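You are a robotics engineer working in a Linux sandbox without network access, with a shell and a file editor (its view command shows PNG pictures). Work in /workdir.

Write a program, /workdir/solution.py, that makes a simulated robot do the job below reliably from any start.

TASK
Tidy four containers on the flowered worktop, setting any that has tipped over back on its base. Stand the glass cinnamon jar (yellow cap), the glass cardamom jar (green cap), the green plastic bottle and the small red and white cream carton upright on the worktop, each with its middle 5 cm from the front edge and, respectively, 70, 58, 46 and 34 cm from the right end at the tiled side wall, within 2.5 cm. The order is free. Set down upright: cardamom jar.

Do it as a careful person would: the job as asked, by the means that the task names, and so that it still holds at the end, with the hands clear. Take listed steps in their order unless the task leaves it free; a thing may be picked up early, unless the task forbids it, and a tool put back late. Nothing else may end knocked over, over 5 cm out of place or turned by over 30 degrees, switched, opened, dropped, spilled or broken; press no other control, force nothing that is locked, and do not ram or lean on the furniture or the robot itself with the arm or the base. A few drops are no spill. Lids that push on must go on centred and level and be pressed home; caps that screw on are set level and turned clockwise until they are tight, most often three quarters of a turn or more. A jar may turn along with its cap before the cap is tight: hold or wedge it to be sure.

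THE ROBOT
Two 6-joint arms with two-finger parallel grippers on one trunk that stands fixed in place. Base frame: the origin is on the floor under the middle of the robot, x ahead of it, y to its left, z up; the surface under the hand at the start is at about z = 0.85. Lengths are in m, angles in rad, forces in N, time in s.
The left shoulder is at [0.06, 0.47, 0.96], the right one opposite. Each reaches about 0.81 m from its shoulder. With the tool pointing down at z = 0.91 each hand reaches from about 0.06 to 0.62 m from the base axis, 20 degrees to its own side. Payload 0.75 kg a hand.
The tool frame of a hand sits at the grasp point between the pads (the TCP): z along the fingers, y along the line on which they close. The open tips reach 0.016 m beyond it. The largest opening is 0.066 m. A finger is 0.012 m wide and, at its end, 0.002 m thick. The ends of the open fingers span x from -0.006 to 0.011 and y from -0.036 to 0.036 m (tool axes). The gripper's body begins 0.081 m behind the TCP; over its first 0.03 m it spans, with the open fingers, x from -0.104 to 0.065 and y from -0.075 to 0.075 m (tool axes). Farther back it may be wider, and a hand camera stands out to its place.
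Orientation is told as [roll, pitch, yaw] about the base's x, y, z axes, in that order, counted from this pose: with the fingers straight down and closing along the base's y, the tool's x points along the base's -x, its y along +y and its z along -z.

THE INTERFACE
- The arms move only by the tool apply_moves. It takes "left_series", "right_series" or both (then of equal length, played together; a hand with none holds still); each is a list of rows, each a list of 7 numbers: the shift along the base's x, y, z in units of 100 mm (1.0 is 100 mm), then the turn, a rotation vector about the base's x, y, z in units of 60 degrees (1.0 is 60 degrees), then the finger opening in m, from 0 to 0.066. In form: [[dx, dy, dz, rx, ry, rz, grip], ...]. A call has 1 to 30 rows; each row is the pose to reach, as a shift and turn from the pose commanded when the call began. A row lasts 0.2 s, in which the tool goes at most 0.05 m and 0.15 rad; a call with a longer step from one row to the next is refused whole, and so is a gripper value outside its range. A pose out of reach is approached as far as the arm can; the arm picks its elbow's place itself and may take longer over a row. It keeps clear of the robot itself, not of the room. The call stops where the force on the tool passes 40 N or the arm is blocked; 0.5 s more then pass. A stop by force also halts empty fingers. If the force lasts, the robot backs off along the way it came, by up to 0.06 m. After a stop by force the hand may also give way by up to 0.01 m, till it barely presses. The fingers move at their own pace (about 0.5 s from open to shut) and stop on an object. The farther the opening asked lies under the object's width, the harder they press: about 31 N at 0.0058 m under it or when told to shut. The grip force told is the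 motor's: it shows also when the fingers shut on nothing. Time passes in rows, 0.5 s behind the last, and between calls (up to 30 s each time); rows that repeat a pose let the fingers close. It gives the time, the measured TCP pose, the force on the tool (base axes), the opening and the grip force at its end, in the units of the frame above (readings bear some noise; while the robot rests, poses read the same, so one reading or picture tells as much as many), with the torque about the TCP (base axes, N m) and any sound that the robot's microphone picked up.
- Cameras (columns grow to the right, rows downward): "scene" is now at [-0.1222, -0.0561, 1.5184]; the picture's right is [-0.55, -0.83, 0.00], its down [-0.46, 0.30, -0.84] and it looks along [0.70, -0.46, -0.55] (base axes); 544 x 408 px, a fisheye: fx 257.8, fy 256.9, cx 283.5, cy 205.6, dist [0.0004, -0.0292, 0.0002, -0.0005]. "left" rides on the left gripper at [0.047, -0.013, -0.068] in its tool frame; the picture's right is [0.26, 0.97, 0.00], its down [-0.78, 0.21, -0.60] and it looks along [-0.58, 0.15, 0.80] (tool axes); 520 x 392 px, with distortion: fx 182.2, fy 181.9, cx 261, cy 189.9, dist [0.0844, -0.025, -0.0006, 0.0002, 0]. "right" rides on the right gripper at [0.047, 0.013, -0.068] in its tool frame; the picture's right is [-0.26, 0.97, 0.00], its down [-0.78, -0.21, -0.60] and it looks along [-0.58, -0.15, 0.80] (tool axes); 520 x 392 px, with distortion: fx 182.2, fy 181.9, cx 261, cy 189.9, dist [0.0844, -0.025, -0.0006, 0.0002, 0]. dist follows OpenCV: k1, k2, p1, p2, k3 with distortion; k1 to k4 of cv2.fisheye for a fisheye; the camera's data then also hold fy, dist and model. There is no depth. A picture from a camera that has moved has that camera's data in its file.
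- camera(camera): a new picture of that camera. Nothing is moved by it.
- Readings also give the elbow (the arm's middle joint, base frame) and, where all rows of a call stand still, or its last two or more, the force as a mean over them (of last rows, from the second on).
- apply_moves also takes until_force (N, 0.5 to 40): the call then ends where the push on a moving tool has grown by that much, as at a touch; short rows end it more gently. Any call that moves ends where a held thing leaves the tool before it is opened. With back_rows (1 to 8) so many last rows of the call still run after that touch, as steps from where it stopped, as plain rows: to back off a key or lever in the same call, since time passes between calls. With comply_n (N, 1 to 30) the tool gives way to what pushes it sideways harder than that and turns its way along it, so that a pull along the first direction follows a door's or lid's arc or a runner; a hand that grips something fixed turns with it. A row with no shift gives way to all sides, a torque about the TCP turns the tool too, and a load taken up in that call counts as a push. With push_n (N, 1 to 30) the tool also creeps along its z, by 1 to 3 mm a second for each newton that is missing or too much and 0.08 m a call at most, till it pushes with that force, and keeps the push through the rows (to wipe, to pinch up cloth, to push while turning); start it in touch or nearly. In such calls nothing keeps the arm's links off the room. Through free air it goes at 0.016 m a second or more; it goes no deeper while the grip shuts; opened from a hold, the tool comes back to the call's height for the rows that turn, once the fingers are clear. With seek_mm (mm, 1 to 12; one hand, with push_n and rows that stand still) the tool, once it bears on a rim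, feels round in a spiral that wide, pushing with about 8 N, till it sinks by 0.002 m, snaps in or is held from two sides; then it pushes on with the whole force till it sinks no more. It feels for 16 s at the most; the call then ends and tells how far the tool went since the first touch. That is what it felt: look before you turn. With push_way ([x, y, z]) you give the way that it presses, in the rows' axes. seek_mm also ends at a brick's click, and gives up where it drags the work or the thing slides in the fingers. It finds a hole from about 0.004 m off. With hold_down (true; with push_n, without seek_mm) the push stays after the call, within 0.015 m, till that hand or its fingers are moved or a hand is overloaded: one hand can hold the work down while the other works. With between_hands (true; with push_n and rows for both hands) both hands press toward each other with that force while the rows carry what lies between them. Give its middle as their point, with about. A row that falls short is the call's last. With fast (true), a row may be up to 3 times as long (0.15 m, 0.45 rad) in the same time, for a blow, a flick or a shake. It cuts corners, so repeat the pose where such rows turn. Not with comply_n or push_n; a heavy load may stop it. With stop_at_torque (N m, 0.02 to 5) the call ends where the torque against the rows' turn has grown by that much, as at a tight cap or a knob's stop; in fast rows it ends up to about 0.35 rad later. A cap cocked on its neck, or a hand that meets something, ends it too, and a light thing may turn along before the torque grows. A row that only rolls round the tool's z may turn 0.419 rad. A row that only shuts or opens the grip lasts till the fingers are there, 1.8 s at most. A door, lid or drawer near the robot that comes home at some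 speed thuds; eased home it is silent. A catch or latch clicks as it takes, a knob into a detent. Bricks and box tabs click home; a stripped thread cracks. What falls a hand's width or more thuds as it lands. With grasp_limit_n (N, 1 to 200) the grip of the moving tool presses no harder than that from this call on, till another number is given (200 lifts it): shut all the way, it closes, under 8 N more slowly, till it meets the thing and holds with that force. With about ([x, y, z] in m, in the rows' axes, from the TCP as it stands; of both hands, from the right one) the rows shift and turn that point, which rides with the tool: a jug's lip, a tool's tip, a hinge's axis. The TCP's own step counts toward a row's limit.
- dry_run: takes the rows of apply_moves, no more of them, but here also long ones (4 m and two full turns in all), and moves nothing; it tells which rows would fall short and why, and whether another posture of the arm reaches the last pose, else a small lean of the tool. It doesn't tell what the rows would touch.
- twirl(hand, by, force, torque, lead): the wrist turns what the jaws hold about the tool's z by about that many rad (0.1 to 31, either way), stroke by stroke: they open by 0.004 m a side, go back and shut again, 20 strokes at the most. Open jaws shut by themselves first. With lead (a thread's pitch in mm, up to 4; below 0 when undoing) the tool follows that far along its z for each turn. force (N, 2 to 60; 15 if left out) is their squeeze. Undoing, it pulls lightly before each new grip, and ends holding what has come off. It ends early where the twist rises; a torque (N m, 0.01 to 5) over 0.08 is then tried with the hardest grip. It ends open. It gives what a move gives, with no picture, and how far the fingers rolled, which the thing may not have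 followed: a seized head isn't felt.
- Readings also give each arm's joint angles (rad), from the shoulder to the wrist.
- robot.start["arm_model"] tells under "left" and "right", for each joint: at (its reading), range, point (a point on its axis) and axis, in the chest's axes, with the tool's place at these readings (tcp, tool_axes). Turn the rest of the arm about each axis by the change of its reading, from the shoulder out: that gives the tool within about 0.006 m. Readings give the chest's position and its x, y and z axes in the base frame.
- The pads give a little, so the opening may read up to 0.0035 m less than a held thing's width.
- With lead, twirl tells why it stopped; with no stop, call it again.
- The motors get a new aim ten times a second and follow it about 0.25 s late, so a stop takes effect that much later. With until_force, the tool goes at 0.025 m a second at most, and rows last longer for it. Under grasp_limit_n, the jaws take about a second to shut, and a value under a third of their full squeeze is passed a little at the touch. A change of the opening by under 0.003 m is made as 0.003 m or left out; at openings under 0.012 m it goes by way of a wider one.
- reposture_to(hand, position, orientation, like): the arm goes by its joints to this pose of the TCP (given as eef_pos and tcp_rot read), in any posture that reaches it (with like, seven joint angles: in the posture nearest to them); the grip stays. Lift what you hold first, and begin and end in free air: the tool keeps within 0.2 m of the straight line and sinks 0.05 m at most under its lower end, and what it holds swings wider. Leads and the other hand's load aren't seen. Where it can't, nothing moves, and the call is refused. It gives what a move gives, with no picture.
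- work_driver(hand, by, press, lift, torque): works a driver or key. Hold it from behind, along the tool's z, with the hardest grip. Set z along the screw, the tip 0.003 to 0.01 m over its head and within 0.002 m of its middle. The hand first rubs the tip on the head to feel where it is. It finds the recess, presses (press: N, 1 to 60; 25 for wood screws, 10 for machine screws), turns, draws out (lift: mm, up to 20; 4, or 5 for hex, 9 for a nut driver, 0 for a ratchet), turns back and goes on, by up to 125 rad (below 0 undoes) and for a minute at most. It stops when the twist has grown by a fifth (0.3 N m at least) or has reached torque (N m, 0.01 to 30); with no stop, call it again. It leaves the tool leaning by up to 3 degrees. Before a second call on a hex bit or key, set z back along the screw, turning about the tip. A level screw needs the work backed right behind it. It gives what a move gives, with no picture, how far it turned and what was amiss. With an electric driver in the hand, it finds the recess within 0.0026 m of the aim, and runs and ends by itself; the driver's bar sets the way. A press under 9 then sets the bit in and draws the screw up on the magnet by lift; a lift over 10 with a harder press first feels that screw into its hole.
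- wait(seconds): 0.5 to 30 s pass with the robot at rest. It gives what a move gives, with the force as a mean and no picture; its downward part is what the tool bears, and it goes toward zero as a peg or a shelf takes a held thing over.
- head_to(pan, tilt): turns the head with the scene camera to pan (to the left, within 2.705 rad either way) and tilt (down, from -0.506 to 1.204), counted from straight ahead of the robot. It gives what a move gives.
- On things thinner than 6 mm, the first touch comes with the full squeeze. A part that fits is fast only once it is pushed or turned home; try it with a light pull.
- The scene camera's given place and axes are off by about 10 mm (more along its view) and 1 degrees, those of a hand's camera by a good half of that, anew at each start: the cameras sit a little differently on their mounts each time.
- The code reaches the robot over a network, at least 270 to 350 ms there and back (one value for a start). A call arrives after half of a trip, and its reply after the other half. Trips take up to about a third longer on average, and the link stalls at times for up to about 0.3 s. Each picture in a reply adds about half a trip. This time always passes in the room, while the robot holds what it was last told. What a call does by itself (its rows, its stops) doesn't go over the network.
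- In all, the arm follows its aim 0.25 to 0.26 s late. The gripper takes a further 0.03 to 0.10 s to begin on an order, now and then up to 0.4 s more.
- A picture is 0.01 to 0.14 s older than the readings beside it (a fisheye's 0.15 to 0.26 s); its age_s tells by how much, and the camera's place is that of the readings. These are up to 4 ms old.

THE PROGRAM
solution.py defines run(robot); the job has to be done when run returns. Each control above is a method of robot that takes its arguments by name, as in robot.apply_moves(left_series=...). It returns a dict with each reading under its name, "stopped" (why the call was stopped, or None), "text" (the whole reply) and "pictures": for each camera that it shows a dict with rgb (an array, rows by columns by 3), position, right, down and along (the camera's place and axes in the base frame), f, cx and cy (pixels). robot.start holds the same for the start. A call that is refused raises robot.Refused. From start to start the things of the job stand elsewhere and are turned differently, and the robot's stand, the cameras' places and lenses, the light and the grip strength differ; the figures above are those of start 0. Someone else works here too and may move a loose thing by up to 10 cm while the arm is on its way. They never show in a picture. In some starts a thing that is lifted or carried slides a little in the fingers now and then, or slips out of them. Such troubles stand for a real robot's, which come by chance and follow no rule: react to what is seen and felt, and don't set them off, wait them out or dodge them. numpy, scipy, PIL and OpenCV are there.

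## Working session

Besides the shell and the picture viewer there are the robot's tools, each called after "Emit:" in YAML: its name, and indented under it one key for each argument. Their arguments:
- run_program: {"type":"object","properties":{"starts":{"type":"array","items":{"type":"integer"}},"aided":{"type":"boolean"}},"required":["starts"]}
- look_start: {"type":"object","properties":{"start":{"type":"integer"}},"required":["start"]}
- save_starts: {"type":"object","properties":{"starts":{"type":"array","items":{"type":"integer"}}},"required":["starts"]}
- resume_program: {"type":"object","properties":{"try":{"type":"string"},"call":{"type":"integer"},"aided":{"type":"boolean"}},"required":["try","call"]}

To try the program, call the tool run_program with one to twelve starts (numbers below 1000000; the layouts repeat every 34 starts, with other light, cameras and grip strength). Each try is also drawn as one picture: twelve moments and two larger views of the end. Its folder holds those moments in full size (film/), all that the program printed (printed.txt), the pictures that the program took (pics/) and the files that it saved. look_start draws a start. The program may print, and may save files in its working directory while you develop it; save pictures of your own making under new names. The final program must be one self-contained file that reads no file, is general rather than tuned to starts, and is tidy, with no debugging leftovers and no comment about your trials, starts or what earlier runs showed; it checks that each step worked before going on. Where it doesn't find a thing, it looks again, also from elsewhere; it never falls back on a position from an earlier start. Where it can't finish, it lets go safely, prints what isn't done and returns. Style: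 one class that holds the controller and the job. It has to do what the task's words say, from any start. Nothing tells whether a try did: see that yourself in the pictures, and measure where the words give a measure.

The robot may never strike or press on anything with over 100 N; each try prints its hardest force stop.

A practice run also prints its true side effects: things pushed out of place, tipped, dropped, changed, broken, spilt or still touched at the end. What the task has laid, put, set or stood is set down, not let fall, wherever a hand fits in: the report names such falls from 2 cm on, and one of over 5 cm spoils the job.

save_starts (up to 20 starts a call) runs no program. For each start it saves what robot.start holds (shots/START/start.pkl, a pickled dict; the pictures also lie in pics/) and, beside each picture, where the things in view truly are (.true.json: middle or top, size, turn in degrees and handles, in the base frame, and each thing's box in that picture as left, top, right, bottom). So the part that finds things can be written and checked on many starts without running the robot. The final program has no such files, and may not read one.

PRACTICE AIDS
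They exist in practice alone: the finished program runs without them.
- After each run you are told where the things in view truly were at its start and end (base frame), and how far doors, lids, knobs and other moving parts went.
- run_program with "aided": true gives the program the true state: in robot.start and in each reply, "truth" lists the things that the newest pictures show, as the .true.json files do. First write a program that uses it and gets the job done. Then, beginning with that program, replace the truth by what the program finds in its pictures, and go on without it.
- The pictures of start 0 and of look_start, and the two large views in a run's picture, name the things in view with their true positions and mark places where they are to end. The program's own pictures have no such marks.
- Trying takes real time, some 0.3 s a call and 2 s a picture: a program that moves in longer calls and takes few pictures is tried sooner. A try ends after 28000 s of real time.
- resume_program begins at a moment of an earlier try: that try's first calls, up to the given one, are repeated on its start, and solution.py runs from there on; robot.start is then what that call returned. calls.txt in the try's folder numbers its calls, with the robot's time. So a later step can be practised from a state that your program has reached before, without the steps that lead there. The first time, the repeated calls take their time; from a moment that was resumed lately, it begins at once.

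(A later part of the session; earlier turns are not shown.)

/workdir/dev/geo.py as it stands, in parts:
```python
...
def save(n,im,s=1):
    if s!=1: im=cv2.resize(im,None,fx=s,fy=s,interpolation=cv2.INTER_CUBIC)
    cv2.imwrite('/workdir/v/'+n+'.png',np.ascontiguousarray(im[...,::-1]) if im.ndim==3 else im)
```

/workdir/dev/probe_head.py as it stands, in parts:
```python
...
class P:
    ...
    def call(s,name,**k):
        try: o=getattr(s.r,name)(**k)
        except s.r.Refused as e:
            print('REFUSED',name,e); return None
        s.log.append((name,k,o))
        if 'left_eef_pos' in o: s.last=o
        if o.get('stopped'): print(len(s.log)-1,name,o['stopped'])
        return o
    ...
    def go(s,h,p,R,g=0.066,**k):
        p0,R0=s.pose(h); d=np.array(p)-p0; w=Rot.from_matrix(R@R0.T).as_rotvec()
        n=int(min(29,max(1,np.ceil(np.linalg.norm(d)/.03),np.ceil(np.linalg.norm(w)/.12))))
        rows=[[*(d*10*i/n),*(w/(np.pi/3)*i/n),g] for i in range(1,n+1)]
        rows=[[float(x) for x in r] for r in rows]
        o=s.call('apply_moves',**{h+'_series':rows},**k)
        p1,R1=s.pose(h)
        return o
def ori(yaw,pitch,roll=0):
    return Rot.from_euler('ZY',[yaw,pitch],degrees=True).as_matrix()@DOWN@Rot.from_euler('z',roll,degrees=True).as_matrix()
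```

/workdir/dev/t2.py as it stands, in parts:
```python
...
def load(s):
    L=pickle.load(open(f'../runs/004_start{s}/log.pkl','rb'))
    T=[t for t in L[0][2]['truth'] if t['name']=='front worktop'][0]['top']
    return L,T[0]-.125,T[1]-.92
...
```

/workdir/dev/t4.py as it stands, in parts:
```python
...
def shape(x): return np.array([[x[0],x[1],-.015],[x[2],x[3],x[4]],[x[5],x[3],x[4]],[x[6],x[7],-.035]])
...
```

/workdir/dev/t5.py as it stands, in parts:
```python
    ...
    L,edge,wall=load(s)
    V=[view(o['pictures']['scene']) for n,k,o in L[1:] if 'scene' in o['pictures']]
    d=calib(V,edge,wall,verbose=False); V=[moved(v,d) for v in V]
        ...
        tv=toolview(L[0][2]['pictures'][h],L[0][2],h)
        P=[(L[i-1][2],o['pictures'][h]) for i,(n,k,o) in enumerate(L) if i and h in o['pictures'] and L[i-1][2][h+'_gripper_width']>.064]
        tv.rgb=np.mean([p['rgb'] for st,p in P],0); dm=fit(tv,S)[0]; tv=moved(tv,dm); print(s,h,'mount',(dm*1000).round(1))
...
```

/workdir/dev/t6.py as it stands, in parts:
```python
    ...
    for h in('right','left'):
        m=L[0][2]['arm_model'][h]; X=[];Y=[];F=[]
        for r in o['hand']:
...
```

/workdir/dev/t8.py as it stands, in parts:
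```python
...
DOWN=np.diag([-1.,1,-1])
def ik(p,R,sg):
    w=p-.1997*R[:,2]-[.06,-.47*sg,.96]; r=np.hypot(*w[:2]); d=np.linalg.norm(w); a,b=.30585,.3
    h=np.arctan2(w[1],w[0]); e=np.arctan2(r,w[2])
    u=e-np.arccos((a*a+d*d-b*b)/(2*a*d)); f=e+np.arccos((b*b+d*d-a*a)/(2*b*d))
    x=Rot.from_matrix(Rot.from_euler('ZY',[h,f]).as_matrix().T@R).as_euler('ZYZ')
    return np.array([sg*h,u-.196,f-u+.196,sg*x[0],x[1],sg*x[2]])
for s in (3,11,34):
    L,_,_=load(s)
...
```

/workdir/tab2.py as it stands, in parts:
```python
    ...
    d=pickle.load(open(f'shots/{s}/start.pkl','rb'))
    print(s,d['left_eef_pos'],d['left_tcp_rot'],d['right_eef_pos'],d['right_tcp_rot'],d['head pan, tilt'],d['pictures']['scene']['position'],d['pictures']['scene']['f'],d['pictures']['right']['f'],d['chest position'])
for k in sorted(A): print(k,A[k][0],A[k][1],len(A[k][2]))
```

```bash
cd /workdir/dev; python3 t8.py 2>&1 | tail -3; python3 - <<'E'
from geo import *
from t2 import load
L,_,_=load(3)
for h in ('right','left'):
  p=np.array(L[0][2][h+'_eef_pos']); R=np.eye(3)
  for n,k,o in L[1:]:
    if h+'_series' in k:
        r=np.array(k[h+'_series'][-1]); p=p+r[:3]/10; R=Rot.from_rotvec(r[3:6]*np.pi/3).as_matrix()@R
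        print(((p-o[h+'_eef_pos'])*1000).round(),(Rot.from_matrix(R@Rot.from_euler('xyz',o[h+'_tcp_rot']).as_matrix().T).as_rotvec()*1000).round())
E
```

```text
    raise LinAlgError("SVD did not converge")
numpy.linalg.LinAlgError: SVD did not converge
[-10.  -5.  14.] [  7. -24.  -2.]
[-9. -4. 10.] [  3. -17.  -8.]
[-4. -1.  3.] [-6. 22. -4.]
[-1. -2. 10.] [-0.  3. -7.]
[-1. 16. 10.] [4. 1. 0.]
[-36. 185.  -7.] [  1. -78.  12.]
[-36. 182.   8.] [ 30. -95.   6.]
[-35. 183.   7.] [ 30. -91.   9.]
[-34. 183.  10.] [ 96. -58.   4.]
[-34. 183.   6.] [73. 28. 38.]
[-35. 180.   4.] [-10.  25.  29.]
[-35. 178.  -3.] [-24.  30.  23.]
[-33. 183.  -8.] [ 67. -45.   1.]
[-34. 182.  -9.] [-43. -53.  -6.]
[-40. 179.  -7.] [ -3. -84.   7.]
[-38. 180.  -6.] [ -4. -89.   9.]
[-37. 182.  -6.] [ -1. -93.   9.]
[-35. 182.  -6.] [  1. -95.   9.]
[-5.  0.  3.] [ -0. -19.  -2.]
[-0. -3.  0.] [-9. -0. -6.]
[ 10. -59. -12.] [-9.  5. -4.]
[ 11. -57.   1.] [-32. -21.  -6.]
[ 12. -57.  -1.] [-30.  -6.  -2.]
[ 14. -59.  -0.] [-23.  -9.  -2.]
[ 13. -59.  -3.] [-22. -29.   4.]
[ 11. -57.  -2.] [-39. -29.  -1.]
```

```bash
cd /workdir/dev; python3 - <<'E'
from geo import *
from t2 import load
L,_,_=load(3)
for i in (18,20):
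    o=L[i][2]; print(i,o['stopped'],[l for l in o['text'].split('\n') if not l.startswith(('left_','right_','chest','head'))],o['right_eef_pos'],o['right_joint angles'])
E
cd /workdir; (cat dev/probe_head.py; cat <<'E'
def run(robot):
    s=P(robot); rng=np.random.default_rng(0)
    s.go('left',[.25,.47,1.15],ori(0,0))
    for c,o in (([.3,-.35,1.06],(0,0)),([.27,-.05,1.0],(0,-40)),([.25,-.15,1.02],(0,30))):
        p=np.array(c); R=ori(*o)
        s.call('reposture_to',hand='right',position=c,orientation=[0,float(np.radians(o[1])),0])
        for i in range(12):
            a=[1,1,.1,0][i%4]
            p1=np.array(c)+rng.uniform(-.03,.03,3); R1=Rot.from_rotvec(rng.uniform(-.12,.12,3)).as_matrix()@ori(*o)
            d=(p1-p)*a; w=Rot.from_matrix(R1@R.T).as_rotvec()*a
            rows=[[float(x) for x in (*(d*10*t),*(w/(np.pi/3)*t),.066)] for t in (.2,.4,.6,.8,1)]
            s.call('apply_moves',right_series=rows); p=p+d; R=Rot.from_rotvec(w).as_matrix()@R
    pickle.dump(s.log,open('log.pkl','wb'))
E
) > solution.py
```

```text
18 None ['t: 28.7', 'right hand out of reach, approached as far as the arm can: row 8 (row 8: joint 5 at its end (1 is at the shoulder); short by 0.014 m and 0.0 rad)', "right joints allow a turn about the tool's z of: [2.269, -3.665]"] [0.3994, -0.1673, 1.0798] [0.639, 0.632, 0.0, 0.597, 0.253, 2.183, 0.764]
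20 None ['t: 30.4', 'right hand out of reach, approached as far as the arm can: row 1 (row 1: joint 5 at its end (1 is at the shoulder); short by 0.01 m and 0.0 rad)', "right joints allow a turn about the tool's z of: [2.094, -3.84]"] [0.395, -0.1496, 1.0769] [0.672, 0.668, 0.0, 0.538, 0.262, 2.187, 0.806]
```

Emit:
run_program:
  starts: [3]
  aided: true

```text
start 3: the program ran to its end; ended at 77 s after 40 calls; force stops 0; side effects: none; picture: runs/005_start3/film.png
truly, at the start (base frame, m): spice jar middle [0.361, 0.052, 0.872], turned -90.0 degrees; front worktop top [0.345, 0.25, 0.85], turned -90.0 degrees; cardamom jar middle [0.36, -0.102, 0.872], turned -90.0 degrees; washing-up liquid middle [0.378, -0.291, 0.875], turned -90.0 degrees; single cream carton middle [0.435, -0.488, 0.916], turned 91.0 degrees; lid middle [0.435, -0.488, 0.981], turned 91.0 degrees; plastic milk jug middle [0.561, 0.555, 0.925], turned 120.0 degrees; pitted date middle [0.521, -0.29, 0.858], turned 0.0 degrees; blender jar middle [0.587, 0.27, 1.068], turned -90.0 degrees; blender lid middle [0.588, 0.269, 1.17], turned -90.0 degrees; blender drive coupling middle [0.588, 0.269, 0.968], turned to 0.0 degrees (shut 0.0, open 360.0); lid shutter middle [0.604, 0.274, 1.181], slid to 0.0 (shut 0.0, open 0.014); tall glass middle [0.54, 0.68, 0.918], turned -90.0 degrees; blender cord middle [0.598, -0.282, 0.863]; blender base middle [0.588, 0.269, 0.919], turned -90.0 degrees; blender speed dial middle [0.517, 0.221, 0.89], turned to 0.0 degrees (shut 0.0, open 100.0)
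truly, at the end (base frame, m): spice jar middle [0.361, 0.052, 0.872], turned -90.0 degrees; front worktop top [0.345, 0.25, 0.85], turned -90.0 degrees; cardamom jar middle [0.36, -0.102, 0.872], turned -90.0 degrees; washing-up liquid middle [0.378, -0.291, 0.875], turned -90.0 degrees; single cream carton middle [0.435, -0.488, 0.916], turned 91.0 degrees; lid middle [0.315, -0.102, 0.872], turned -90.0 degrees; pitted date middle [0.44, -0.09, 0.858], turned 0.0 degrees; lid middle [0.317, 0.052, 0.872], turned -90.0 degrees; pitted date middle [0.521, -0.29, 0.858], turned 0.0 degrees; blender cord middle [0.598, -0.282, 0.863]; blender lid middle [0.588, 0.269, 1.17], turned -90.0 degrees; plastic milk jug middle [0.561, 0.555, 0.925], turned 120.0 degrees; lid shutter middle [0.604, 0.274, 1.181], slid to 0.0 (shut 0.0, open 0.014); blender jar middle [0.587, 0.27, 1.068], turned -90.0 degrees; tall glass middle [0.54, 0.68, 0.918], turned -90.0 degrees; blender drive coupling middle [0.588, 0.269, 0.968], turned to 0.0 degrees (shut 0.0, open 360.0)
truly, parts that move: blender drive coupling turns from 0 (shut) to 360 (open) degrees: 0 at the start, 0 to 0 on the way, 0 at the end; lid shutter slides from 0 (shut) to 14 (open) mm: 0 at the start, 0 to 0 on the way, 0 at the end; blender speed dial turns from 0 (shut) to 100 (open) degrees: 0 at the start, 0 to 0 on the way, 0 at the end; microwave power dial turns from 0 (shut) to 180 (open) degrees: 180 at the start, 180 to 180 on the way, 180 at the end; microwave timer dial turns from 0 (shut) to 300 (open) degrees: 0 at the start, 0 to 0 on the way, 0 at the end
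```

```bash
cd /workdir/dev; python3 - <<'E'
src=open('t8.py').read(); exec(src[:src.index('for s in')])
import glob
L=pickle.load(open(sorted(glob.glob('../runs/*_start3/log.pkl'))[-1],'rb')); h='right'
pose=lambda o:(np.array(o[h+'_eef_pos']),Rot.from_euler('xyz',o[h+'_tcp_rot']).as_matrix()@DOWN)
for n,k,o in L[2:]:
    if n=='reposture_to': p=np.array(k['position']); R=Rot.from_euler('xyz',k['orientation']).as_matrix()@DOWN; q0=ik(p,R,1); print('rep',q0.round(2))
    else:
        r=np.array(k[h+'_series'][-1]); q0=ik(p,R,1); p=p+r[:3]/10; R=Rot.from_rotvec(r[3:6]*np.pi/3).as_matrix()@R
    q=ik(p,R,1); qm=np.array(o[h+'_joint angles'])[[0,1,3,4,5,6]]
    f=lambda a:' '.join('%d'%round(x*1000) for x in a)
    print('d',f(q-q0),'| e',f(q-qm),'| p',f(p-pose(o)[0]))
print(f(ik(*pose(o),1)-qm))
E
```

```text
rep [ 0.46 -0.3   1.89  0.    1.56  0.46]
d 0 0 0 0 0 0 | e 3 -29 5 0 -4 5 | p -3 -1 6
d -3 86 18 -76 12 -98 | e 0 1 2 -3 5 -2 | p -1 -1 -1
d -54 -37 -66 203 8 160 | e -5 -27 -15 5 -5 4 | p 1 0 12
d -4 6 -10 -16 15 -16 | e -5 -22 -16 -2 8 -6 | p 1 -2 11
d 0 0 0 0 0 0 | e -3 -22 -14 -2 3 -4 | p 1 -1 10
d -64 -41 -48 13 63 -197 | e -1 -24 -17 4 3 -6 | p 0 0 12
d 48 4 165 -73 -190 115 | e 7 -18 0 -3 -1 8 | p -1 0 5
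d 17 2 -18 -8 20 19 | e 3 -16 -13 -1 0 4 | p 1 1 8
d 0 0 0 0 0 0 | e 3 -16 -11 -1 0 4 | p 1 1 8
d 171 15 -125 -41 232 236 | e 8 -1 -16 -3 6 6 | p 1 2 4
d -199 -152 196 35 -242 -199 | e -4 -23 4 3 -6 0 | p -2 -1 5
d 3 4 4 -4 -4 -12 | e 1 -17 3 -1 -5 -8 | p -1 0 4
d 0 0 0 0 0 0 | e 1 -17 2 -1 -5 -8 | p -1 0 4
rep [ 1.38  0.27  1.57 -0.73  1.24  1.6 ]
d 0 0 0 0 0 0 | e 4 -4 -15 -10 -5 3 | p 0 5 7
d 3 46 -82 41 -32 -136 | e 3 -2 -16 1 -2 -7 | p -1 5 6
d -74 -74 66 -20 -23 -5 | e -4 -43 6 -8 -6 1 | p 2 -3 19
d 11 -2 9 -13 -6 25 | e 1 -41 3 -6 -5 3 | p -1 -1 19
d 0 0 0 0 0 0 | e 1 -41 1 -6 -5 3 | p -1 -1 19
d 118 83 -150 5 160 191 | e 6 1 -21 -4 11 9 | p -2 3 6
d -91 6 122 -34 -211 -149 | e -1 -5 6 -10 -6 -4 | p 2 0 2
d 10 6 -19 11 40 4 | e 3 -3 -16 -5 8 3 | p 0 3 7
d 0 0 0 0 0 0 | e 2 -3 -16 -3 6 0 | p 1 2 7
d 64 -85 14 -35 177 132 | e 4 -39 0 -11 7 7 | p 0 -3 19
d -108 27 100 49 -165 -114 | e -5 -7 -12 0 2 -10 | p 3 1 7
d 0 3 -10 8 2 -7 | e -3 -6 -17 1 4 -6 | p 2 3 7
d 0 0 0 0 0 0 | e -3 -6 -15 1 4 -6 | p 2 2 7
rep [0.83 0.26 1.45 0.39 1.78 0.85]
d 0 0 0 0 0 0 | e -3 -26 -14 7 3 0 | p 1 1 13
d 44 44 22 14 -111 -92 | e 1 -3 5 7 -6 -6 | p -2 1 1
d 12 -139 180 -37 -51 38 | e 3 -37 7 -1 -3 4 | p -3 -1 12
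d -11 10 -29 -7 30 9 | e -1 -27 -17 -1 6 7 | p 2 1 14
d 0 0 0 0 0 0 | e -1 -27 -13 -1 4 7 | p 2 1 12
d -113 56 -108 73 -7 -17 | e -5 0 -16 6 3 -1 | p 3 2 5
d 14 146 -235 67 235 -41 | e 5 -1 -21 7 11 -2 | p -1 3 6
d -4 -12 26 -7 -16 3 | e -1 -14 5 2 -2 6 | p -1 -1 4
d 0 0 0 0 0 0 | e -1 -14 1 3 -2 6 | p -1 0 5
d 59 -219 170 -198 -65 41 | e 6 -39 4 -3 -4 8 | p -4 -2 13
d -42 234 -157 95 58 126 | e -3 0 -19 9 6 7 | p 2 2 5
d 8 -5 -7 -5 12 -1 | e 1 -8 -12 2 4 0 | p 0 1 6
d 0 0 0 0 0 0 | e 1 -8 -10 2 2 0 | p 0 1 6
0 0 -1 0 -1 2
```

```bash
cd /workdir/dev; cat > core.py <<'E'
"""Stand four containers in a row along the front edge of the flowered worktop.

The head camera is calibrated by turning the head. It measures the worktop's
corner and draws a map of the cloth. Hand pictures are matched to that map,
which tells where the hands truly are. The containers are found by fitting
coloured shapes to the pictures. Each one is gripped, righted just above the
worktop, lowered until it bears, let go and measured again.

Poses are 4 x 4 matrices in the base frame; lengths are in m, angles in rad.
"""
import itertools
from types import SimpleNamespace as Record

import cv2
import numpy as np
from numpy.linalg import inv, norm
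from scipy.ndimage import gaussian_filter1d, map_coordinates
from scipy.optimize import least_squares, minimize
from scipy.spatial.transform import Rotation


class WorktopTidier:
    """The controller of both arms and the job that they do."""

    # The job. Places on the worktop count from its front right corner.
    TOP = 0.85
    FROM_EDGE = 0.05
    NEAR_ENOUGH = 0.014
    MOST_MOVES = 16

    # Containers, the most conspicuous first. A profile runs from the base up:
    # height, half width, half depth, and the look from there to the next height.
    CONTAINERS = (
        dict(name="green bottle", from_wall=0.46, square=False, key=("green", 0.125),
             grip_at=0.203, grip_width=0.030, squeeze=200, heavy=True,
             profile=((0, .035, .022, "green"), (.014, .039, .025, "labelled"),
                      (.092, .039, .025, "green"), (.130, .039, .025, "green"),
                      (.195, .013, .013, "pale"), (.196, .015, .015, "pale"),
                      (.213, .015, .015, "pale"), (.225, .008, .008, None))),
        dict(name="cream carton", from_wall=0.34, square=True, key=("yellow", 0.132),
             grip_at=0.088, grip_width=0.057, squeeze=12, heavy=False,
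             profile=((0, .0285, .0285, "printed"), (.056, .0285, .0285, "lettered"),
                      (.120, .0285, .0285, "red"), (.121, .0285, .0285, None),
                      (.121, .016, .016, "clear"), (.126, .0135, .0135, "yellow"),
                      (.137, .0135, .0135, None))),
        dict(name="cinnamon jar", from_wall=0.70, square=False, key=("yellow", 0.096),
             grip_at=0.057, grip_width=0.043, squeeze=200, heavy=False,
             profile=((0, .0215, .0215, "brown"), (.074, .0215, .0215, "clear"),
                      (.085, .0195, .0195, "yellow"), (.103, .0195, .0195, None))),
        dict(name="cardamom jar", from_wall=0.58, square=False, key=("green", 0.096),
             grip_at=0.057, grip_width=0.043, squeeze=200, heavy=False,
             profile=((0, .0215, .0215, "olive"), (.074, .0215, .0215, "clear"),
                      (.085, .0195, .0195, "green"), (.103, .0195, .0195, None))),
    )
    LOOKS = (None, "clear", "yellow", "green", "red", "pale", "labelled", "printed",
             "lettered", "brown", "olive")

    # Boxes (two corners, from the worktop's corner) that the arms stay out of.
    KEEP_OUT = np.array([
        [[-1.0, -1.0, -1.0], [1.0, 0.0, 2.0]],     # side wall
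        [[0.48, -1.0, -1.0], [1.0, 3.0, 0.29]],    # microwave and the back row
        [[0.28, 0.85, -1.0], [1.0, 3.0, 0.35]],    # blender and crockery
        [[0.33, -1.0, -1.0], [1.0, 0.06, 0.21]],   # plugs and their leads
    ])
    CELL = 0.002          # of the map of the cloth
    LITTER_HEIGHT = 0.016

    # Joints: heading, upper arm from the vertical, elbow bend, forearm roll, wrist
    # bend, tool roll. A nearly straight elbow would read its friction as a great force.
    JOINT_LOW = np.array([-2.3, -1.3, 0.50, -2.9, 0.20, -2.98])
    JOINT_HIGH = np.array([2.3, 1.35, 2.70, 2.9, 2.15, 2.98])
    JOINT_EASE = np.array([0.2, 0.2, 0.45, 0.3, 0.25, 0.2])
    PARKED = np.array([0.0, -0.45, 1.25, 0.0, 1.35, 0.0])
    TOOL_DOWN = np.diag([-1.0, 1.0, -1.0, 1.0])
    OPEN = 0.066
    PAD = (0.002, 0.0, 0.003)          # middle of the pads, tool frame
    FREE, LADEN, GENTLE = (0.04, 0.12), (0.016, 0.07), (0.008, 0.04)    # m and rad a row
    HOVER, NEAR = 0.085, 0.045         # stops on the way to a grip
    CARRY_HEIGHT = 0.012
    LEAST_GAP, EASY_GAP = 0.004, 0.03

    # The hand in its tool frame; for a finger, y counts outward from its pad.
    FINGER_OUTLINE = np.array([[.016, .0156, -.0155], [.0101, 0, .016],
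                               [-.0002, 0, .016], [-.0188, .0052, -.0355]])
    FINGER_BALLS = np.array([
        [x, y, z, radius] for xs, y, z, radius in (
            ((.001, .009), .0015, .0145, .0015), ((-.001, .009), .004, .004, .004),
            ((-.003, .009), .008, -.012, .007), ((-.007, .009), .015, -.032, .012),
            ((-.008, .008), .023, -.055, .019), ((-.012, .012), .021, -.080, .021))
        for x in xs])
    BODY_BALLS = np.array(
        [[x, y, -.102, .022] for x in (-.018, .018) for y in (-.045, -.015, .015, .045)]
        + [[0, 0, -.135, .04], [0, 0, -.17, .04], [-.05, 0, -.125, .025],
           [-.083, 0, -.115, .03], [.035, 0, -.10, .018]])

    def __init__(self, robot):
        self.robot = robot
        self.state = robot.start
        self.random = np.random.default_rng(0)
        self.arms = [self.make_arm(side) for side in ("right", "left")]
        self.things = [self.make_thing(spec) for spec in self.CONTAINERS]
        self.head_mount = np.eye(4)
        self.white = {}
        self.corner = None
        self.cells = self.cloth_sum = self.cloth_weight = self.litter = None

    def make_arm(self, side):
        model = self.state["arm_model"][side]
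        points = np.array([*np.array(model["point"])[[1, 3, 5]], model["tcp"]])
        camera = self.make_view(self.state["pictures"][side])
        camera.pose = inv(self.read_pose(side)) @ camera.pose
        return Record(side=side, shoulder=self.shift(points[0] + self.state["chest position"]),
                      links=norm(np.diff(points, axis=0), axis=1), camera=camera,
                      mount=None, error=np.zeros(18), sightings=[], lag=np.zeros(6),
                      grip=self.OPEN, held=None, hold=None)

    def make_thing(self, spec):
        thing = Record(**spec, pose=None, goal=None, failures=0)
        thing.sections = np.array([section[:3] for section in thing.profile])
        thing.looks = [self.LOOKS.index(section[3]) for section in thing.profile[:-1]]
        angles = np.linspace(0, 2 * np.pi, 8 if thing.square else 16, endpoint=False)
        ring = np.column_stack([np.cos(angles), np.sin(angles)])
        if thing.square:
            ring /= abs(ring).max(axis=1, keepdims=True)
        thing.rings = np.array([[[x * wide, y * deep, height] for x, y in ring]
                                for height, wide, deep in thing.sections])
        thing.middle = np.array([0, 0, thing.sections[-1, 0] / 2])
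        return thing

    # ------------------------------------------------------------------ geometry

    @staticmethod
    def shift(offset):
        offset = np.asarray(offset, float)
        pose = np.tile(np.eye(4), offset.shape[:-1] + (1, 1))
        pose[..., :3, 3] = offset
        return pose

    @staticmethod
    def rotation(vector):
        vector = np.asarray(vector, float)
        pose = np.tile(np.eye(4), (vector.size // 3, 1, 1))
        pose[:, :3, :3] = Rotation.from_rotvec(vector.reshape(-1, 3)).as_matrix()
        return pose.reshape(vector.shape[:-1] + (4, 4))

    def turn(self, axis, angle):
        return self.rotation(np.multiply.outer(angle, np.eye(3)["xyz".index(axis)]))

    def motion(self, six):
        """The pose given by a shift and a rotation vector."""
        return self.shift(six[:3]) @ self.rotation(six[3:])

    @staticmethod
    def difference(pose, origin):
        """Shift and rotation vector, in base axes, that lead from origin to pose."""
        turn = pose[..., :3, :3] @ np.swapaxes(origin[..., :3, :3], -1, -2)
        return np.concatenate([pose[..., :3, 3] - origin[..., :3, 3],
                               Rotation.from_matrix(turn).as_rotvec()], axis=-1)

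    @staticmethod
    def apply(pose, points):
        """Points moved by one pose, or a list of points by each of many poses."""
        offset = pose[:3, 3] if pose.ndim == 2 else pose[..., None, :3, 3]
        return np.asarray(points) @ np.swapaxes(pose[..., :3, :3], -1, -2) + offset

    @staticmethod
    def ramp(value, zero, one):
        return np.clip((value - zero) / (one - zero), 0, 1)

    def grid(self, frame, xs, ys):
        x, y = np.meshgrid(xs, ys, indexing="ij")
        return self.apply(frame, np.stack([x, y, np.zeros_like(x)], axis=-1))

    # ------------------------------------------------------------------- cameras

    def make_view(self, picture):
        pose = self.shift(picture["position"])
        axes = np.column_stack([picture[axis] for axis in ("right", "down", "along")])
        pose[:3, :3] = Rotation.from_matrix(axes).as_matrix()
        return Record(rgb=picture["rgb"], pose=pose, fisheye=picture.get("model") == "fisheye",
                      focal=np.array([picture["f"], picture.get("fy", picture["f"])]),
                      centre=np.array([picture["cx"], picture["cy"]]),
                      dist=np.array(picture.get("dist", np.zeros(5)), float))

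    @staticmethod
    def placed(view, pose):
        return Record(**{**vars(view), "pose": pose})

    @staticmethod
    def project(view, points):
        """Pixels of points, and whether they lie in the picture."""
        x, y, z = np.moveaxis((points - view.pose[:3, 3]) @ view.pose[:3, :3], -1, 0)
        k, off_axis = view.dist, np.hypot(x, y) + 1e-12
        angle = np.arctan2(off_axis, z)
        if view.fisheye:
            s = angle ** 2
            gain = angle * (1 + s * (k[0] + s * (k[1] + s * (k[2] + s * k[3])))) / off_axis
            x, y = x * gain, y * gain
        else:
            z = np.maximum(z, off_axis / 1.9)
            x, y = x / z, y / z
            s = x * x + y * y
            gain = 1 + s * (k[0] + s * (k[1] + s * k[4])) + 2 * (k[2] * y + k[3] * x)
            x, y = x * gain + k[3] * s, y * gain + k[2] * s
        u, v = x * view.focal[0] + view.centre[0], y * view.focal[1] + view.centre[1]
        rows, columns = view.rgb.shape[:2]
        inside = (angle < 1.06) & (u >= 0) & (u <= columns - 1) & (v >= 0) & (v <= rows - 1)
        return np.stack([u, v], axis=-1), inside

    def on_level(self, view, pixels, height=0.0):
        """Where the rays of pixels meet the level at this height over the worktop."""
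        flat = ((np.asarray(pixels, float) - view.centre) / view.focal).reshape(-1, 1, 2)
        undistort = cv2.fisheye.undistortPoints if view.fisheye else cv2.undistortPoints
        flat = undistort(flat, np.eye(3), view.dist)[:, 0]
        rays = np.column_stack([flat, np.ones(len(flat))]) @ view.pose[:3, :3].T
        eye = view.pose[:3, 3]
        return eye + rays * (self.TOP + height - eye[2]) / np.minimum(rays[:, 2:], -1e-6)

    def sample(self, view, image, cells):
        """An image of the view spread over a grid of points, and where it is valid."""
        pixels, inside = self.project(view, cells)
        return cv2.remap(image, pixels.astype(np.float32), None, cv2.INTER_LINEAR), inside

    @staticmethod
    def blur(image, sigma):
        return cv2.GaussianBlur(image.astype(np.float32), (0, 0), sigma)

    @staticmethod
    def grow(mask, size):
        return cv2.dilate(mask.astype(np.uint8), np.ones((size, size), np.uint8)) > 0

    def photo(self, camera):
        return self.make_view(self.robot.camera(camera=camera)["pictures"][camera])

    def scene_view(self):
        """A new head picture, with the arms masked."""
        view = self.photo("scene")
        view.pose = view.pose @ self.head_mount
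        hidden = np.zeros(view.rgb.shape[:2], np.uint8)
        for arm in self.arms:
            centres, radii = self.balls(arm, self.joints(arm), self.opening(arm))
            sizes = view.focal[0] * radii / norm(centres - view.pose[:3, 3], axis=1)
            for (u, v), size in zip(self.project(view, centres)[0], sizes):
                cv2.circle(hidden, (round(u), round(v)), round(1.15 * size + 1), 1, -1)
        view.free = hidden == 0
        return self.read_colours(view, "scene")

    def hand_view(self, arm, raw=None):
        """A hand picture with its true place, which also refines the arm's model."""
        raw = raw or self.photo(arm.side)
        joints = self.solve_links(arm, inv(arm.shoulder) @ raw.pose @ inv(arm.camera.pose))
        view = self.placed(raw, self.tool_pose(arm, joints) @ arm.mount)
        view.free = ~self.finger_mask(arm)
        pose = self.match_cloth(view, tries=2 if arm.sightings else 16)
        if pose is not None:
            view.pose = pose
            if arm.held is None:
                arm.sightings.append((joints, pose @ inv(arm.mount)))
                self.fit_arm(arm)
        return self.read_colours(view, arm.side)

    def finger_outline(self, opening, side):
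        return (self.FINGER_OUTLINE + [0, opening / 2, 0]) * [1, side, 1]

    def finger_mask(self, arm):
        view = self.placed(arm.camera, arm.mount)
        mask = np.zeros(view.rgb.shape[:2], np.uint8)
        for side in (-1, 1):
            a, b, c, d = self.project(view, self.finger_outline(self.opening(arm), side))[0]
            wedge = [b + 8 * (a - b), b, c, c + 8 * (d - c), view.centre + [side * 2000, 2000]]
            cv2.fillPoly(mask, [np.array(wedge, np.int32)], 1)
        mask[int(0.86 * len(mask)):] = 1
        return self.grow(mask, 7)

    def read_colours(self, view, camera):
        """Give the view, for each pixel and look, the evidence (-1 to 1) of that look."""
        if camera not in self.white:
            colours, inside = self.sample(view, view.rgb * view.free[..., None], self.cells)
            colours = colours[inside & (colours.min(axis=-1) > 0)]
            order = np.argsort(colours.min(axis=1))
            self.white[camera] = np.median(colours[order[len(order) // 2:]], axis=0)
        colour = (view.rgb / self.white[camera] + 0.03).astype(np.float32)
        r, g, b = np.moveaxis(np.log(colour), -1, 0)
        redness, warmth, light = r - g, (r + g) / 2 - b, colour.max(axis=-1)
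        ramp = self.ramp
        yellow = ramp(warmth, .4, .8) * ramp(redness, .02, .14) * ramp(warmth - 2 * redness, 0, .2)
        green = ramp(redness, -.12, -.36) * ramp(warmth, -.08, .05) * ramp(warmth + redness, .3, .1)
        red = ramp(redness, .15, .5) * ramp(warmth, 0, .12) * (1 - yellow)
        brown = (ramp(redness, .07, .2) * ramp(redness, .7, .5) * ramp(warmth, .05, .17)
                 * ramp(light, .27, .36) * (1 - yellow))
        olive = (ramp(warmth, .17, .3) * ramp(warmth, .65, .5) * ramp(abs(redness + .07), .15, .07)
                 * ramp(light, .8, .62))
        pale = ramp(np.hypot(redness, warmth), .2, .08)
        label = 0.55 * pale * ramp(light, .55, .8)
        likeness = dict(
            yellow=yellow, green=green, red=red, pale=0.5 * pale, labelled=green + 0.55 * pale,
            printed=red + 0.5 * np.maximum(pale, ramp(redness, .05, .15) * (1 - red)),
            lettered=0.55 * pale + 0.4 * ramp(redness, .05, .15) * (1 - pale) * (warmth > -.05),
            brown=brown + label, olive=olive + label)
        view.area = view.free * self.pixel_weight(view)
        view.evidence = np.stack([(2 * np.minimum(likeness.get(look, 0.5), 1) - 1) * view.area
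                                  for look in self.LOOKS], axis=-1)
        view.dark = (light < 0.42) & (warmth > -0.05)
        return view

    def pixel_weight(self, view):
        """About the area, in cm^2, that a pixel covers; the blurred head camera counts less."""
        size = 100 * max(view.pose[2, 3] - self.TOP, 0.14) / view.focal[0]
        if view.fisheye:
            return 0.6 * size ** 2
        v, u = np.indices(view.rgb.shape[:2])
        slant = (np.hypot(u - view.centre[0], v - view.centre[1]) / view.focal[0]) ** 2
        return size ** 2 / (1 + slant)

    # --------------------------------------------------------------- calibration

    def measure_worktop(self):
        """Calibrate the head camera and find the worktop's corner; True if that worked."""
        for pan in (-0.2, -0.4, 0.0):
            views = []
            for aside, tilt in ((0.6, 0.9), (0, 0.35), (-0.7, 0.9), (0, 1.2), (0, 0.9)):
                self.robot.head_to(pan=pan + aside, tilt=tilt)
                views.append(self.photo("scene"))
            home = views.pop()
            rough = self.find_corner(home)
            if rough is not None:
                self.head_mount = self.fit_head_mount(home, views, rough)
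                self.corner = self.find_corner(self.placed(home, home.pose @ self.head_mount))
            if self.corner is not None:
                self.cells = self.grid(self.corner, np.arange(0, 0.49, self.CELL),
                                       np.arange(0, 1.15, self.CELL))
                self.cloth_sum = np.zeros(self.cells.shape, np.float32)
                self.cloth_weight = np.zeros(self.cells.shape[:2], np.float32)
                for thing in self.things:
                    thing.goal = self.apply(self.corner, [self.FROM_EDGE, thing.from_wall, 0])
                return True
        return False

    def find_corner(self, view):
        """The frame of the corner where the front edge meets the side wall, or None."""
        image = view.rgb.astype(np.float32) + 5
        xs, ys = np.arange(0.08, 0.65, 0.001), np.arange(-0.4, 0.3, 0.005)

        def frame(yaw):
            return self.shift([0, 0, self.TOP]) @ self.turn("z", yaw)

        def across(yaw):
            return np.median(self.sample(view, image, self.grid(frame(yaw), xs, ys))[0], axis=1)

        # The stripes run along the edge. Coming from the robot, the dark cupboards
        # give way to the slab's grey front, and that to the lighter cloth.
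        yaw = max(np.arange(-0.2, 0.2, 0.0025), key=lambda a: np.diff(across(a), axis=0).var())
        colours = across(yaw)
        light = colours[:, 2] > 0.45 * np.percentile(colours[:, 2], 90)
        slab = np.argmax(np.convolve(light, np.ones(50), "valid") == 50)
        step = gaussian_filter1d(colours[:, 1], 2, order=1)
        edge = xs[slab + 12 + np.argmax(step[slab + 12:slab + 32])]

        # The yellow stripes end at the wall, where there is a dark joint.
        ys = np.arange(-0.3, -1.0, -0.001)
        strip = self.grid(frame(yaw), edge + np.arange(0.01, 0.25, 0.002), ys)
        r, g, b = np.moveaxis(np.log(self.sample(view, image, strip)[0] + 1), -1, 0)
        stripes = np.argsort(np.median((r - b)[:, :250], axis=1))[-30:]
        yellow = np.percentile((r - b)[stripes], 70, axis=0)
        on_cloth, on_wall = np.percentile(yellow, [85, 25])
        end = np.argmax(np.cumsum(np.sign(yellow - (on_cloth + on_wall) / 2) + 0.3))
        if slab == 0 or on_cloth - on_wall < 0.1 or not 30 < end < len(ys) - 30:
            return None
        joint = gaussian_filter1d(np.median(g, axis=0), 3, order=2)
        wall = ys[end - 8 + np.argmax(joint[end - 8:end + 12])]
        return frame(yaw) @ self.shift([edge, wall, 0])

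    def fit_head_mount(self, home, others, corner):
        """The camera's offset on the head that makes the cloth agree in all pictures."""
        cell, margin = 0.003, 0.1
        frame = corner @ self.shift([-margin, -margin, 0])
        cells = self.grid(frame, np.arange(0, 0.7, cell), np.arange(0, 1.6, cell))
        spread = np.array([0.012, 0.012, 0.02, 0.02, 0.02, 0.02])

        def pattern(view):
            grey, inside = self.sample(view, np.log(view.rgb.mean(axis=-1) + 12), cells)
            detail = 128 + 250 * (self.blur(grey, 1) - self.blur(grey, 6))
            return np.clip(detail, 0, 255).astype(np.uint8), ~self.grow(~inside, 29)

        def pixels(view, spots):
            flat = np.column_stack([spots[:, ::-1] * cell, np.zeros(len(spots))])
            return self.project(view, self.apply(frame, flat))[0]

        def mounted(view, offset):
            return self.placed(view, view.pose @ self.motion(offset))

        def misfit(offset, matches):
            errors = [self.project(mounted(view, offset),
                                   self.on_level(mounted(home, offset), here))[0] - there
                      for view, here, there in matches]
            return np.append(np.concatenate(errors) / 0.2, offset / spread)

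        bare = self.bare_cloth(self.apply(inv(corner), cells), 0.03)
        offset = np.zeros(6)
        for levels in (2, 1, 0):
            first, valid = pattern(mounted(home, offset))
            spots = cv2.goodFeaturesToTrack(first, 400, 0.002, 7, blockSize=9,
                                            mask=(bare & valid).astype(np.uint8))[:, 0]
            matches = []
            for view in others:
                second, valid = pattern(mounted(view, offset))
                found, good, _ = cv2.calcOpticalFlowPyrLK(first, second, spots, None,
                                                          winSize=(21, 21), maxLevel=levels)
                good = (good[:, 0] > 0) & valid[tuple(spots.astype(int).T[::-1])]
                if good.any():
                    matches.append((view, pixels(mounted(home, offset), spots[good]),
                                    pixels(mounted(view, offset), found[good])))
            offset = least_squares(misfit, offset, args=(matches,), x_scale=spread,
                                   loss="soft_l1" if levels == 2 else "cauchy").x
        return self.motion(offset)

    def bare_cloth(self, places, margin):
        """Which places, counted from the corner, lie clear of the edge and the fittings."""
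        return (places[..., 0] > margin) & (self.room_gap(places) > margin)

    def fit_hand_mount(self, arm, images):
        """The hand camera's true pose in the tool frame, from the open fingers' outline."""
        points, ahead = [], []
        for side in (-1, 1):
            corners = self.finger_outline(self.opening(arm), side)
            for a, b, count in zip(corners, corners[1:], (12, 4, 14)):
                for share in (np.arange(count) + 1) / (count + 1):
                    points.append(a + share * (b - a))
                    ahead.append(a + (share + 0.01 * side) * (b - a))
        points, camera = np.array(points), arm.camera
        along = self.project(camera, np.array(ahead))[0] - self.project(camera, points)[0]
        outward = along[:, ::-1] * [-1, 1] / norm(along, axis=1, keepdims=True)
        grey = np.mean(images, axis=(0, 3))

        def contrast(image, pixels, reach):
            outer, inner = (map_coordinates(image, (pixels + way * outward).T[::-1], order=1,
                                            mode="nearest").T for way in (reach, -reach))
            return outer - inner

        def outline(offset):
            return self.project(self.placed(camera, camera.pose @ self.motion(offset)), points)[0]

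        def misfit(offset, edges):
            return np.append(((outline(offset) - edges) * outward).sum(axis=1) / 0.3,
                             offset / 0.007)

        shifts = 0.0015 * np.array(list(itertools.product(range(-9, 10), range(-9, 10),
                                                          range(-18, 19))))
        pixels = self.project(camera, points - (shifts @ camera.pose[:3, :3].T)[:, None])[0]
        merit = np.clip(contrast(self.blur(np.log(grey + 10), 1.5), pixels, 3), -0.1, 0.6)
        offset = np.append(shifts[merit.mean(axis=1).argmax()], np.zeros(3))
        for _ in range(3):
            pixels = outline(offset) + np.linspace(-4, 4, 41)[:, None, None] * outward
            sharpest = contrast(self.blur(grey, 0.8), pixels, 1).argmax(axis=0)
            offset = least_squares(misfit, offset, loss="cauchy", x_scale=0.003,
                                   args=(pixels[sharpest, np.arange(len(points))],)).x
        return camera.pose @ self.motion(offset)

    def open_cloth(self, view):
        """The pixels that neither the robot nor a container covers."""
        covered = np.zeros(view.free.shape, bool)
        for thing in self.found():
            covered |= self.silhouette(view, thing)
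        return view.free & ~self.grow(covered, 5 if view.fisheye else 13)

    def map_cloth(self, view):
        """Add a head picture to the map of the cloth and note the small things on it."""
        colours, inside = self.sample(view, np.log(view.rgb + np.float32(15)), self.cells)
        seen = self.sample(view, self.open_cloth(view).astype(np.float32), self.cells)[0] > 0.99
        seen &= inside & self.bare_cloth(self.apply(inv(self.corner), self.cells), 0.008)
        self.cloth_sum[seen] = 0.5 * self.cloth_sum[seen] + colours[seen]
        self.cloth_weight[seen] = 0.5 * self.cloth_weight[seen] + 1
        dark = seen & (self.sample(view, view.dark.astype(np.float32), self.cells)[0] > 0.7)
        self.litter = self.CELL * cv2.distanceTransform((~dark).astype(np.uint8), cv2.DIST_L2, 3)

    def match_cloth(self, view, tries):
        """The camera pose at which a hand picture agrees with the map, or None."""
        usable = self.open_cloth(view).astype(np.float32)
        guess = view.pose
        for _ in range(tries):
            pose, agreement = guess, 0
            for sigma, stride in ((10, 5), (5, 3), (2.5, 2), (1.5, 1)):
                pose, agreement = self.align(self.placed(view, pose), usable, guess, sigma, stride)
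            if agreement > 0.78:
                return pose
            guess = view.pose @ self.rotation(self.random.normal(0, 0.04, 3))
        return None

    def align(self, view, usable, guess, sigma, stride):
        """Gauss-Newton steps on the camera pose at one level of detail."""
        cells, weight = self.cells[::stride, ::stride], self.blur(self.cloth_weight, 0.4 * stride)
        cloth = self.blur(self.cloth_sum, 0.4 * stride) / (weight[..., None] + 1e-6)
        cloth, mapped = cloth[::stride, ::stride], self.cloth_weight[::stride, ::stride] > 0
        image = np.log(self.blur(view.rgb, 0.6 + 0.6 * stride) + 15)
        prior = np.diag(np.repeat([0.01, 0.05], 3) ** -2.0)

        def detail(colours, mask):
            fine, coarse = (self.blur(colours * mask[..., None], s)
                            / (self.blur(mask, s)[..., None] + 1e-6)
                            for s in (sigma / stride, 4 * sigma / stride))
            return fine - coarse

        for _ in range(2 + stride):
            seen, inside = self.sample(view, np.dstack([image, usable]), cells)
            rays = cells - view.pose[:3, 3]
            sharp = (rays ** 2).sum(axis=-1) < -0.007 * view.focal[0] * rays[..., 2]
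            mask = inside & mapped & sharp & (seen[..., 3] > 0.99)
            inner = ~self.grow(~mask, 3)
            if inner.sum() * stride ** 2 < 1500:
                return view.pose, 0
            a, b = detail(seen[..., :3], mask), detail(cloth, mask)
            a *= b[inner].std() / a[inner].std()
            dx, dy = (slope[inner] for slope in
                      np.gradient((a + b) / 2, self.CELL * stride, axis=(0, 1)))
            rays = (rays[inner] @ self.corner[:3, :3])[:, None]
            slope = np.stack([dx, dy, -(dx * rays[..., 0] + dy * rays[..., 1]) / rays[..., 2]], -1)
            axes = self.corner[:3, :3].T
            jacobian = np.dstack([slope @ axes, np.cross(rays, slope) @ axes]).reshape(-1, 6)
            error = (a - b)[inner].ravel()
            noise = max(1.5 * np.median(abs(error)), 0.01)
            weighted = jacobian.T / ((noise ** 2 + (error / 4) ** 2) * 40 * (sigma / stride) ** 2)
            step = 1.2 * np.linalg.solve(
                weighted @ jacobian + prior,
                weighted @ error - prior @ self.difference(view.pose, guess))
            view.pose = self.nudged(view.pose, step)
        return view.pose, np.corrcoef(a[inner].ravel(), b[inner].ravel())[0, 1]

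    def nudged(self, pose, six, about=(0, 0, 0)):
        """The pose shifted and turned, in base axes, about one of its own points."""
        pivot = self.apply(pose, about)
        return self.shift(pivot) @ self.motion(six) @ self.shift(-pivot) @ pose

    def fit_arm(self, arm):
        """Fit the offsets of joints, shoulder and tool; the newest sighting counts most."""
        joints, poses = (np.array(column) for column in zip(*arm.sightings))
        noise = np.tile(np.repeat([0.001, 0.004], 3), (len(joints), 1))
        noise[-1] /= 3
        spread = np.array([.02, .01, .01, .05, .05, .03, *[.006] * 6, *[.003] * 3, *[.01] * 3])

        def misfit(error):
            model = self.tool_pose(Record(**{**vars(arm), "error": error}), joints)
            return np.append(self.difference(model, poses) / noise, error / spread)

        arm.error = least_squares(misfit, arm.error, x_scale=spread).x

    # ---------------------------------------------------- finding the containers

    def found(self, but=None):
        return [thing for thing in self.things if thing.pose is not None and thing is not but]

    @staticmethod
    def upright(pose):
        return pose[2, 2] > 0.9

    def paint(self, view, thing, pose, zoom=1):
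        """Draw a container: the rows and columns of its box, and the look of each pixel."""
        pixels, inside = self.project(view, self.apply(pose, thing.rings))
        pixels = (pixels + 0.5) * zoom - 0.5
        size = np.array(view.rgb.shape[1::-1]) * zoom
        low = np.clip(pixels.min(axis=(0, 1)).astype(int), 0, size - 1)
        high = np.clip(pixels.max(axis=(0, 1)).astype(int) + 2, low + 1, size)
        looks = np.zeros((high - low)[::-1], np.uint8)
        if inside.any():
            corners = ((pixels - low) * 16).astype(np.int32)
            eye = (view.pose[:3, 3] - pose[:3, 3]) @ pose[:3, 2]
            heights = thing.sections[:, 0]
            for k in np.argsort(-np.maximum(heights[:-1] - eye, eye - heights[1:])):
                if thing.looks[k]:
                    hull = cv2.convexHull(corners[k:k + 2].reshape(-1, 2))
                    cv2.fillConvexPoly(looks, hull, thing.looks[k], shift=4)
        return np.arange(low[1], high[1])[:, None] // zoom, np.arange(low[0], high[0]) // zoom, looks

    def silhouette(self, view, thing):
        rows, columns, looks = self.paint(view, thing, thing.pose)
        mask = np.zeros(view.rgb.shape[:2], bool)
        mask[rows, columns] = looks > 0
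        return mask

    def support(self, views, thing, pose):
        """The evidence for a container at this pose, and the area of it that is in view."""
        evidence = area = 0.0
        for view in views:
            zoom = 4 if view.fisheye else 1
            rows, columns, looks = self.paint(view, thing, pose, zoom)
            evidence += view.evidence[rows, columns, looks].sum() / zoom ** 2
            area += view.area[rows, columns][looks > 0].sum() / zoom ** 2
        return evidence, area

    def refine(self, views, thing, pose):
        """The best pose near this one that rests on the worktop in the same way."""
        def moved(x):
            return self.nudged(pose, np.array([x[0], x[1], 0, 0, 0, 20 * x[2]]),
                               (0, 0, 0.8 * thing.key[1]))

        best = np.zeros(3)
        for reach in (0.008, -0.003):
            best = self.descend(lambda x: -self.support(views, thing, moved(x))[0], best, reach)
        return moved(best)

    @staticmethod
    def descend(cost, start, reach):
        simplex = np.vstack([start, start + reach * np.eye(len(start))])
        return minimize(cost, start, method="Nelder-Mead", options=dict(
            initial_simplex=simplex, xatol=2e-4, fatol=np.inf, maxfev=120)).x

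    def guesses(self, view, thing):
        """Standing and lying poses that put the container's key colour on a patch of it."""
        look, height = thing.key
        patches = self.blur(view.evidence[..., self.LOOKS.index(look)] > 0,
                            2 if view.fisheye else 6)
        peaks = (patches > 0.2) & (patches == cv2.dilate(patches, np.ones((15, 15), np.uint8)))
        centres = cv2.connectedComponentsWithStats(self.grow(peaks, 7).astype(np.uint8))[3][1:]
        for pixel in centres:
            for tilt, level, yaws in ((0, height, np.arange(0, np.pi, 0.4)),
                                      (np.pi / 2, thing.sections[:, 2].max(),
                                       np.arange(0, 2 * np.pi, 0.26))):
                spot = self.on_level(view, pixel, level)[0]
                if self.bare_cloth(self.apply(inv(self.corner), spot) + [0.06, 0, 0], 0) or \
                        self.bare_cloth(self.apply(inv(self.corner), spot), 0):
                    yield (self.shift(spot) @ self.turn("z", yaws) @ self.turn("x", tilt)
                           @ self.shift([0, 0, -height]))

    def locate(self, views, thing):
        """Where the views show the container; its last pose if that is hidden; or None."""
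        def merit(pose):
            return self.support(views, thing, pose)[0]

        starts = [max(poses, key=merit) for view in views for poses in self.guesses(view, thing)]
        starts = sorted(starts, key=merit)[-3:]
        if thing.pose is not None:
            evidence, area = self.support(views, thing, thing.pose)
            if area < 6:
                return thing.pose
            starts.append(thing.pose)
        if not starts:
            return None
        pose = max((self.refine(views, thing, start) for start in starts), key=merit)
        evidence, area = self.support(views, thing, pose)
        return pose if evidence > max(1.0, 0.12 * area) else None

    def without(self, view, things):
        """The view with these containers blanked out."""
        rest = np.ones(view.free.shape, bool)
        for thing in things:
            rest &= ~self.grow(self.silhouette(view, thing), 3)
        return Record(**{**vars(view), "area": view.area * rest,
                         "evidence": view.evidence * rest[..., None]})

    def update(self, views):
        """Locate all loose containers; each explains its pixels away for the later ones."""
        for thing in self.things:
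            if not any(arm.held is thing for arm in self.arms):
                thing.pose = self.locate(views, thing)
            if thing.pose is not None:
                views = [self.without(view, [thing]) for view in views]

    def survey(self):
        """Look at the whole worktop with the arms clear, and by hand for what is missing."""
        self.park()
        view = self.scene_view()
        self.update([view])
        self.map_cloth(view)
        for arm in self.arms:
            if len(self.found()) < len(self.things):
                views = self.look_around(arm)
                self.park()
                self.update([self.scene_view(), *views])

    def look_around(self, arm):
        """Hand pictures from high over the worktop; the first ones calibrate the hand."""
        inward = -np.sign(arm.shoulder[1, 3])
        photos = []
        for ahead, aside, lean, roll in ((0.24, 0.20, 0.25, 0.0), (0.20, 0.36, -0.2, 0.9)):
            place = arm.shoulder[:3, 3] + [ahead, inward * aside, 0.16]
            pose = (self.shift(place) @ self.turn("y", lean) @ self.turn("z", inward * roll)
                    @ self.TOOL_DOWN)
            if self.travel(arm, self.solve(arm, pose)):
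                self.state = self.robot.wait(seconds=0.5)
                photos.append(self.photo(arm.side))
        if arm.mount is None:
            arm.mount = self.fit_hand_mount(arm, [view.rgb for view in (arm.camera, *photos)])
        return [self.hand_view(arm, photo) for photo in photos]

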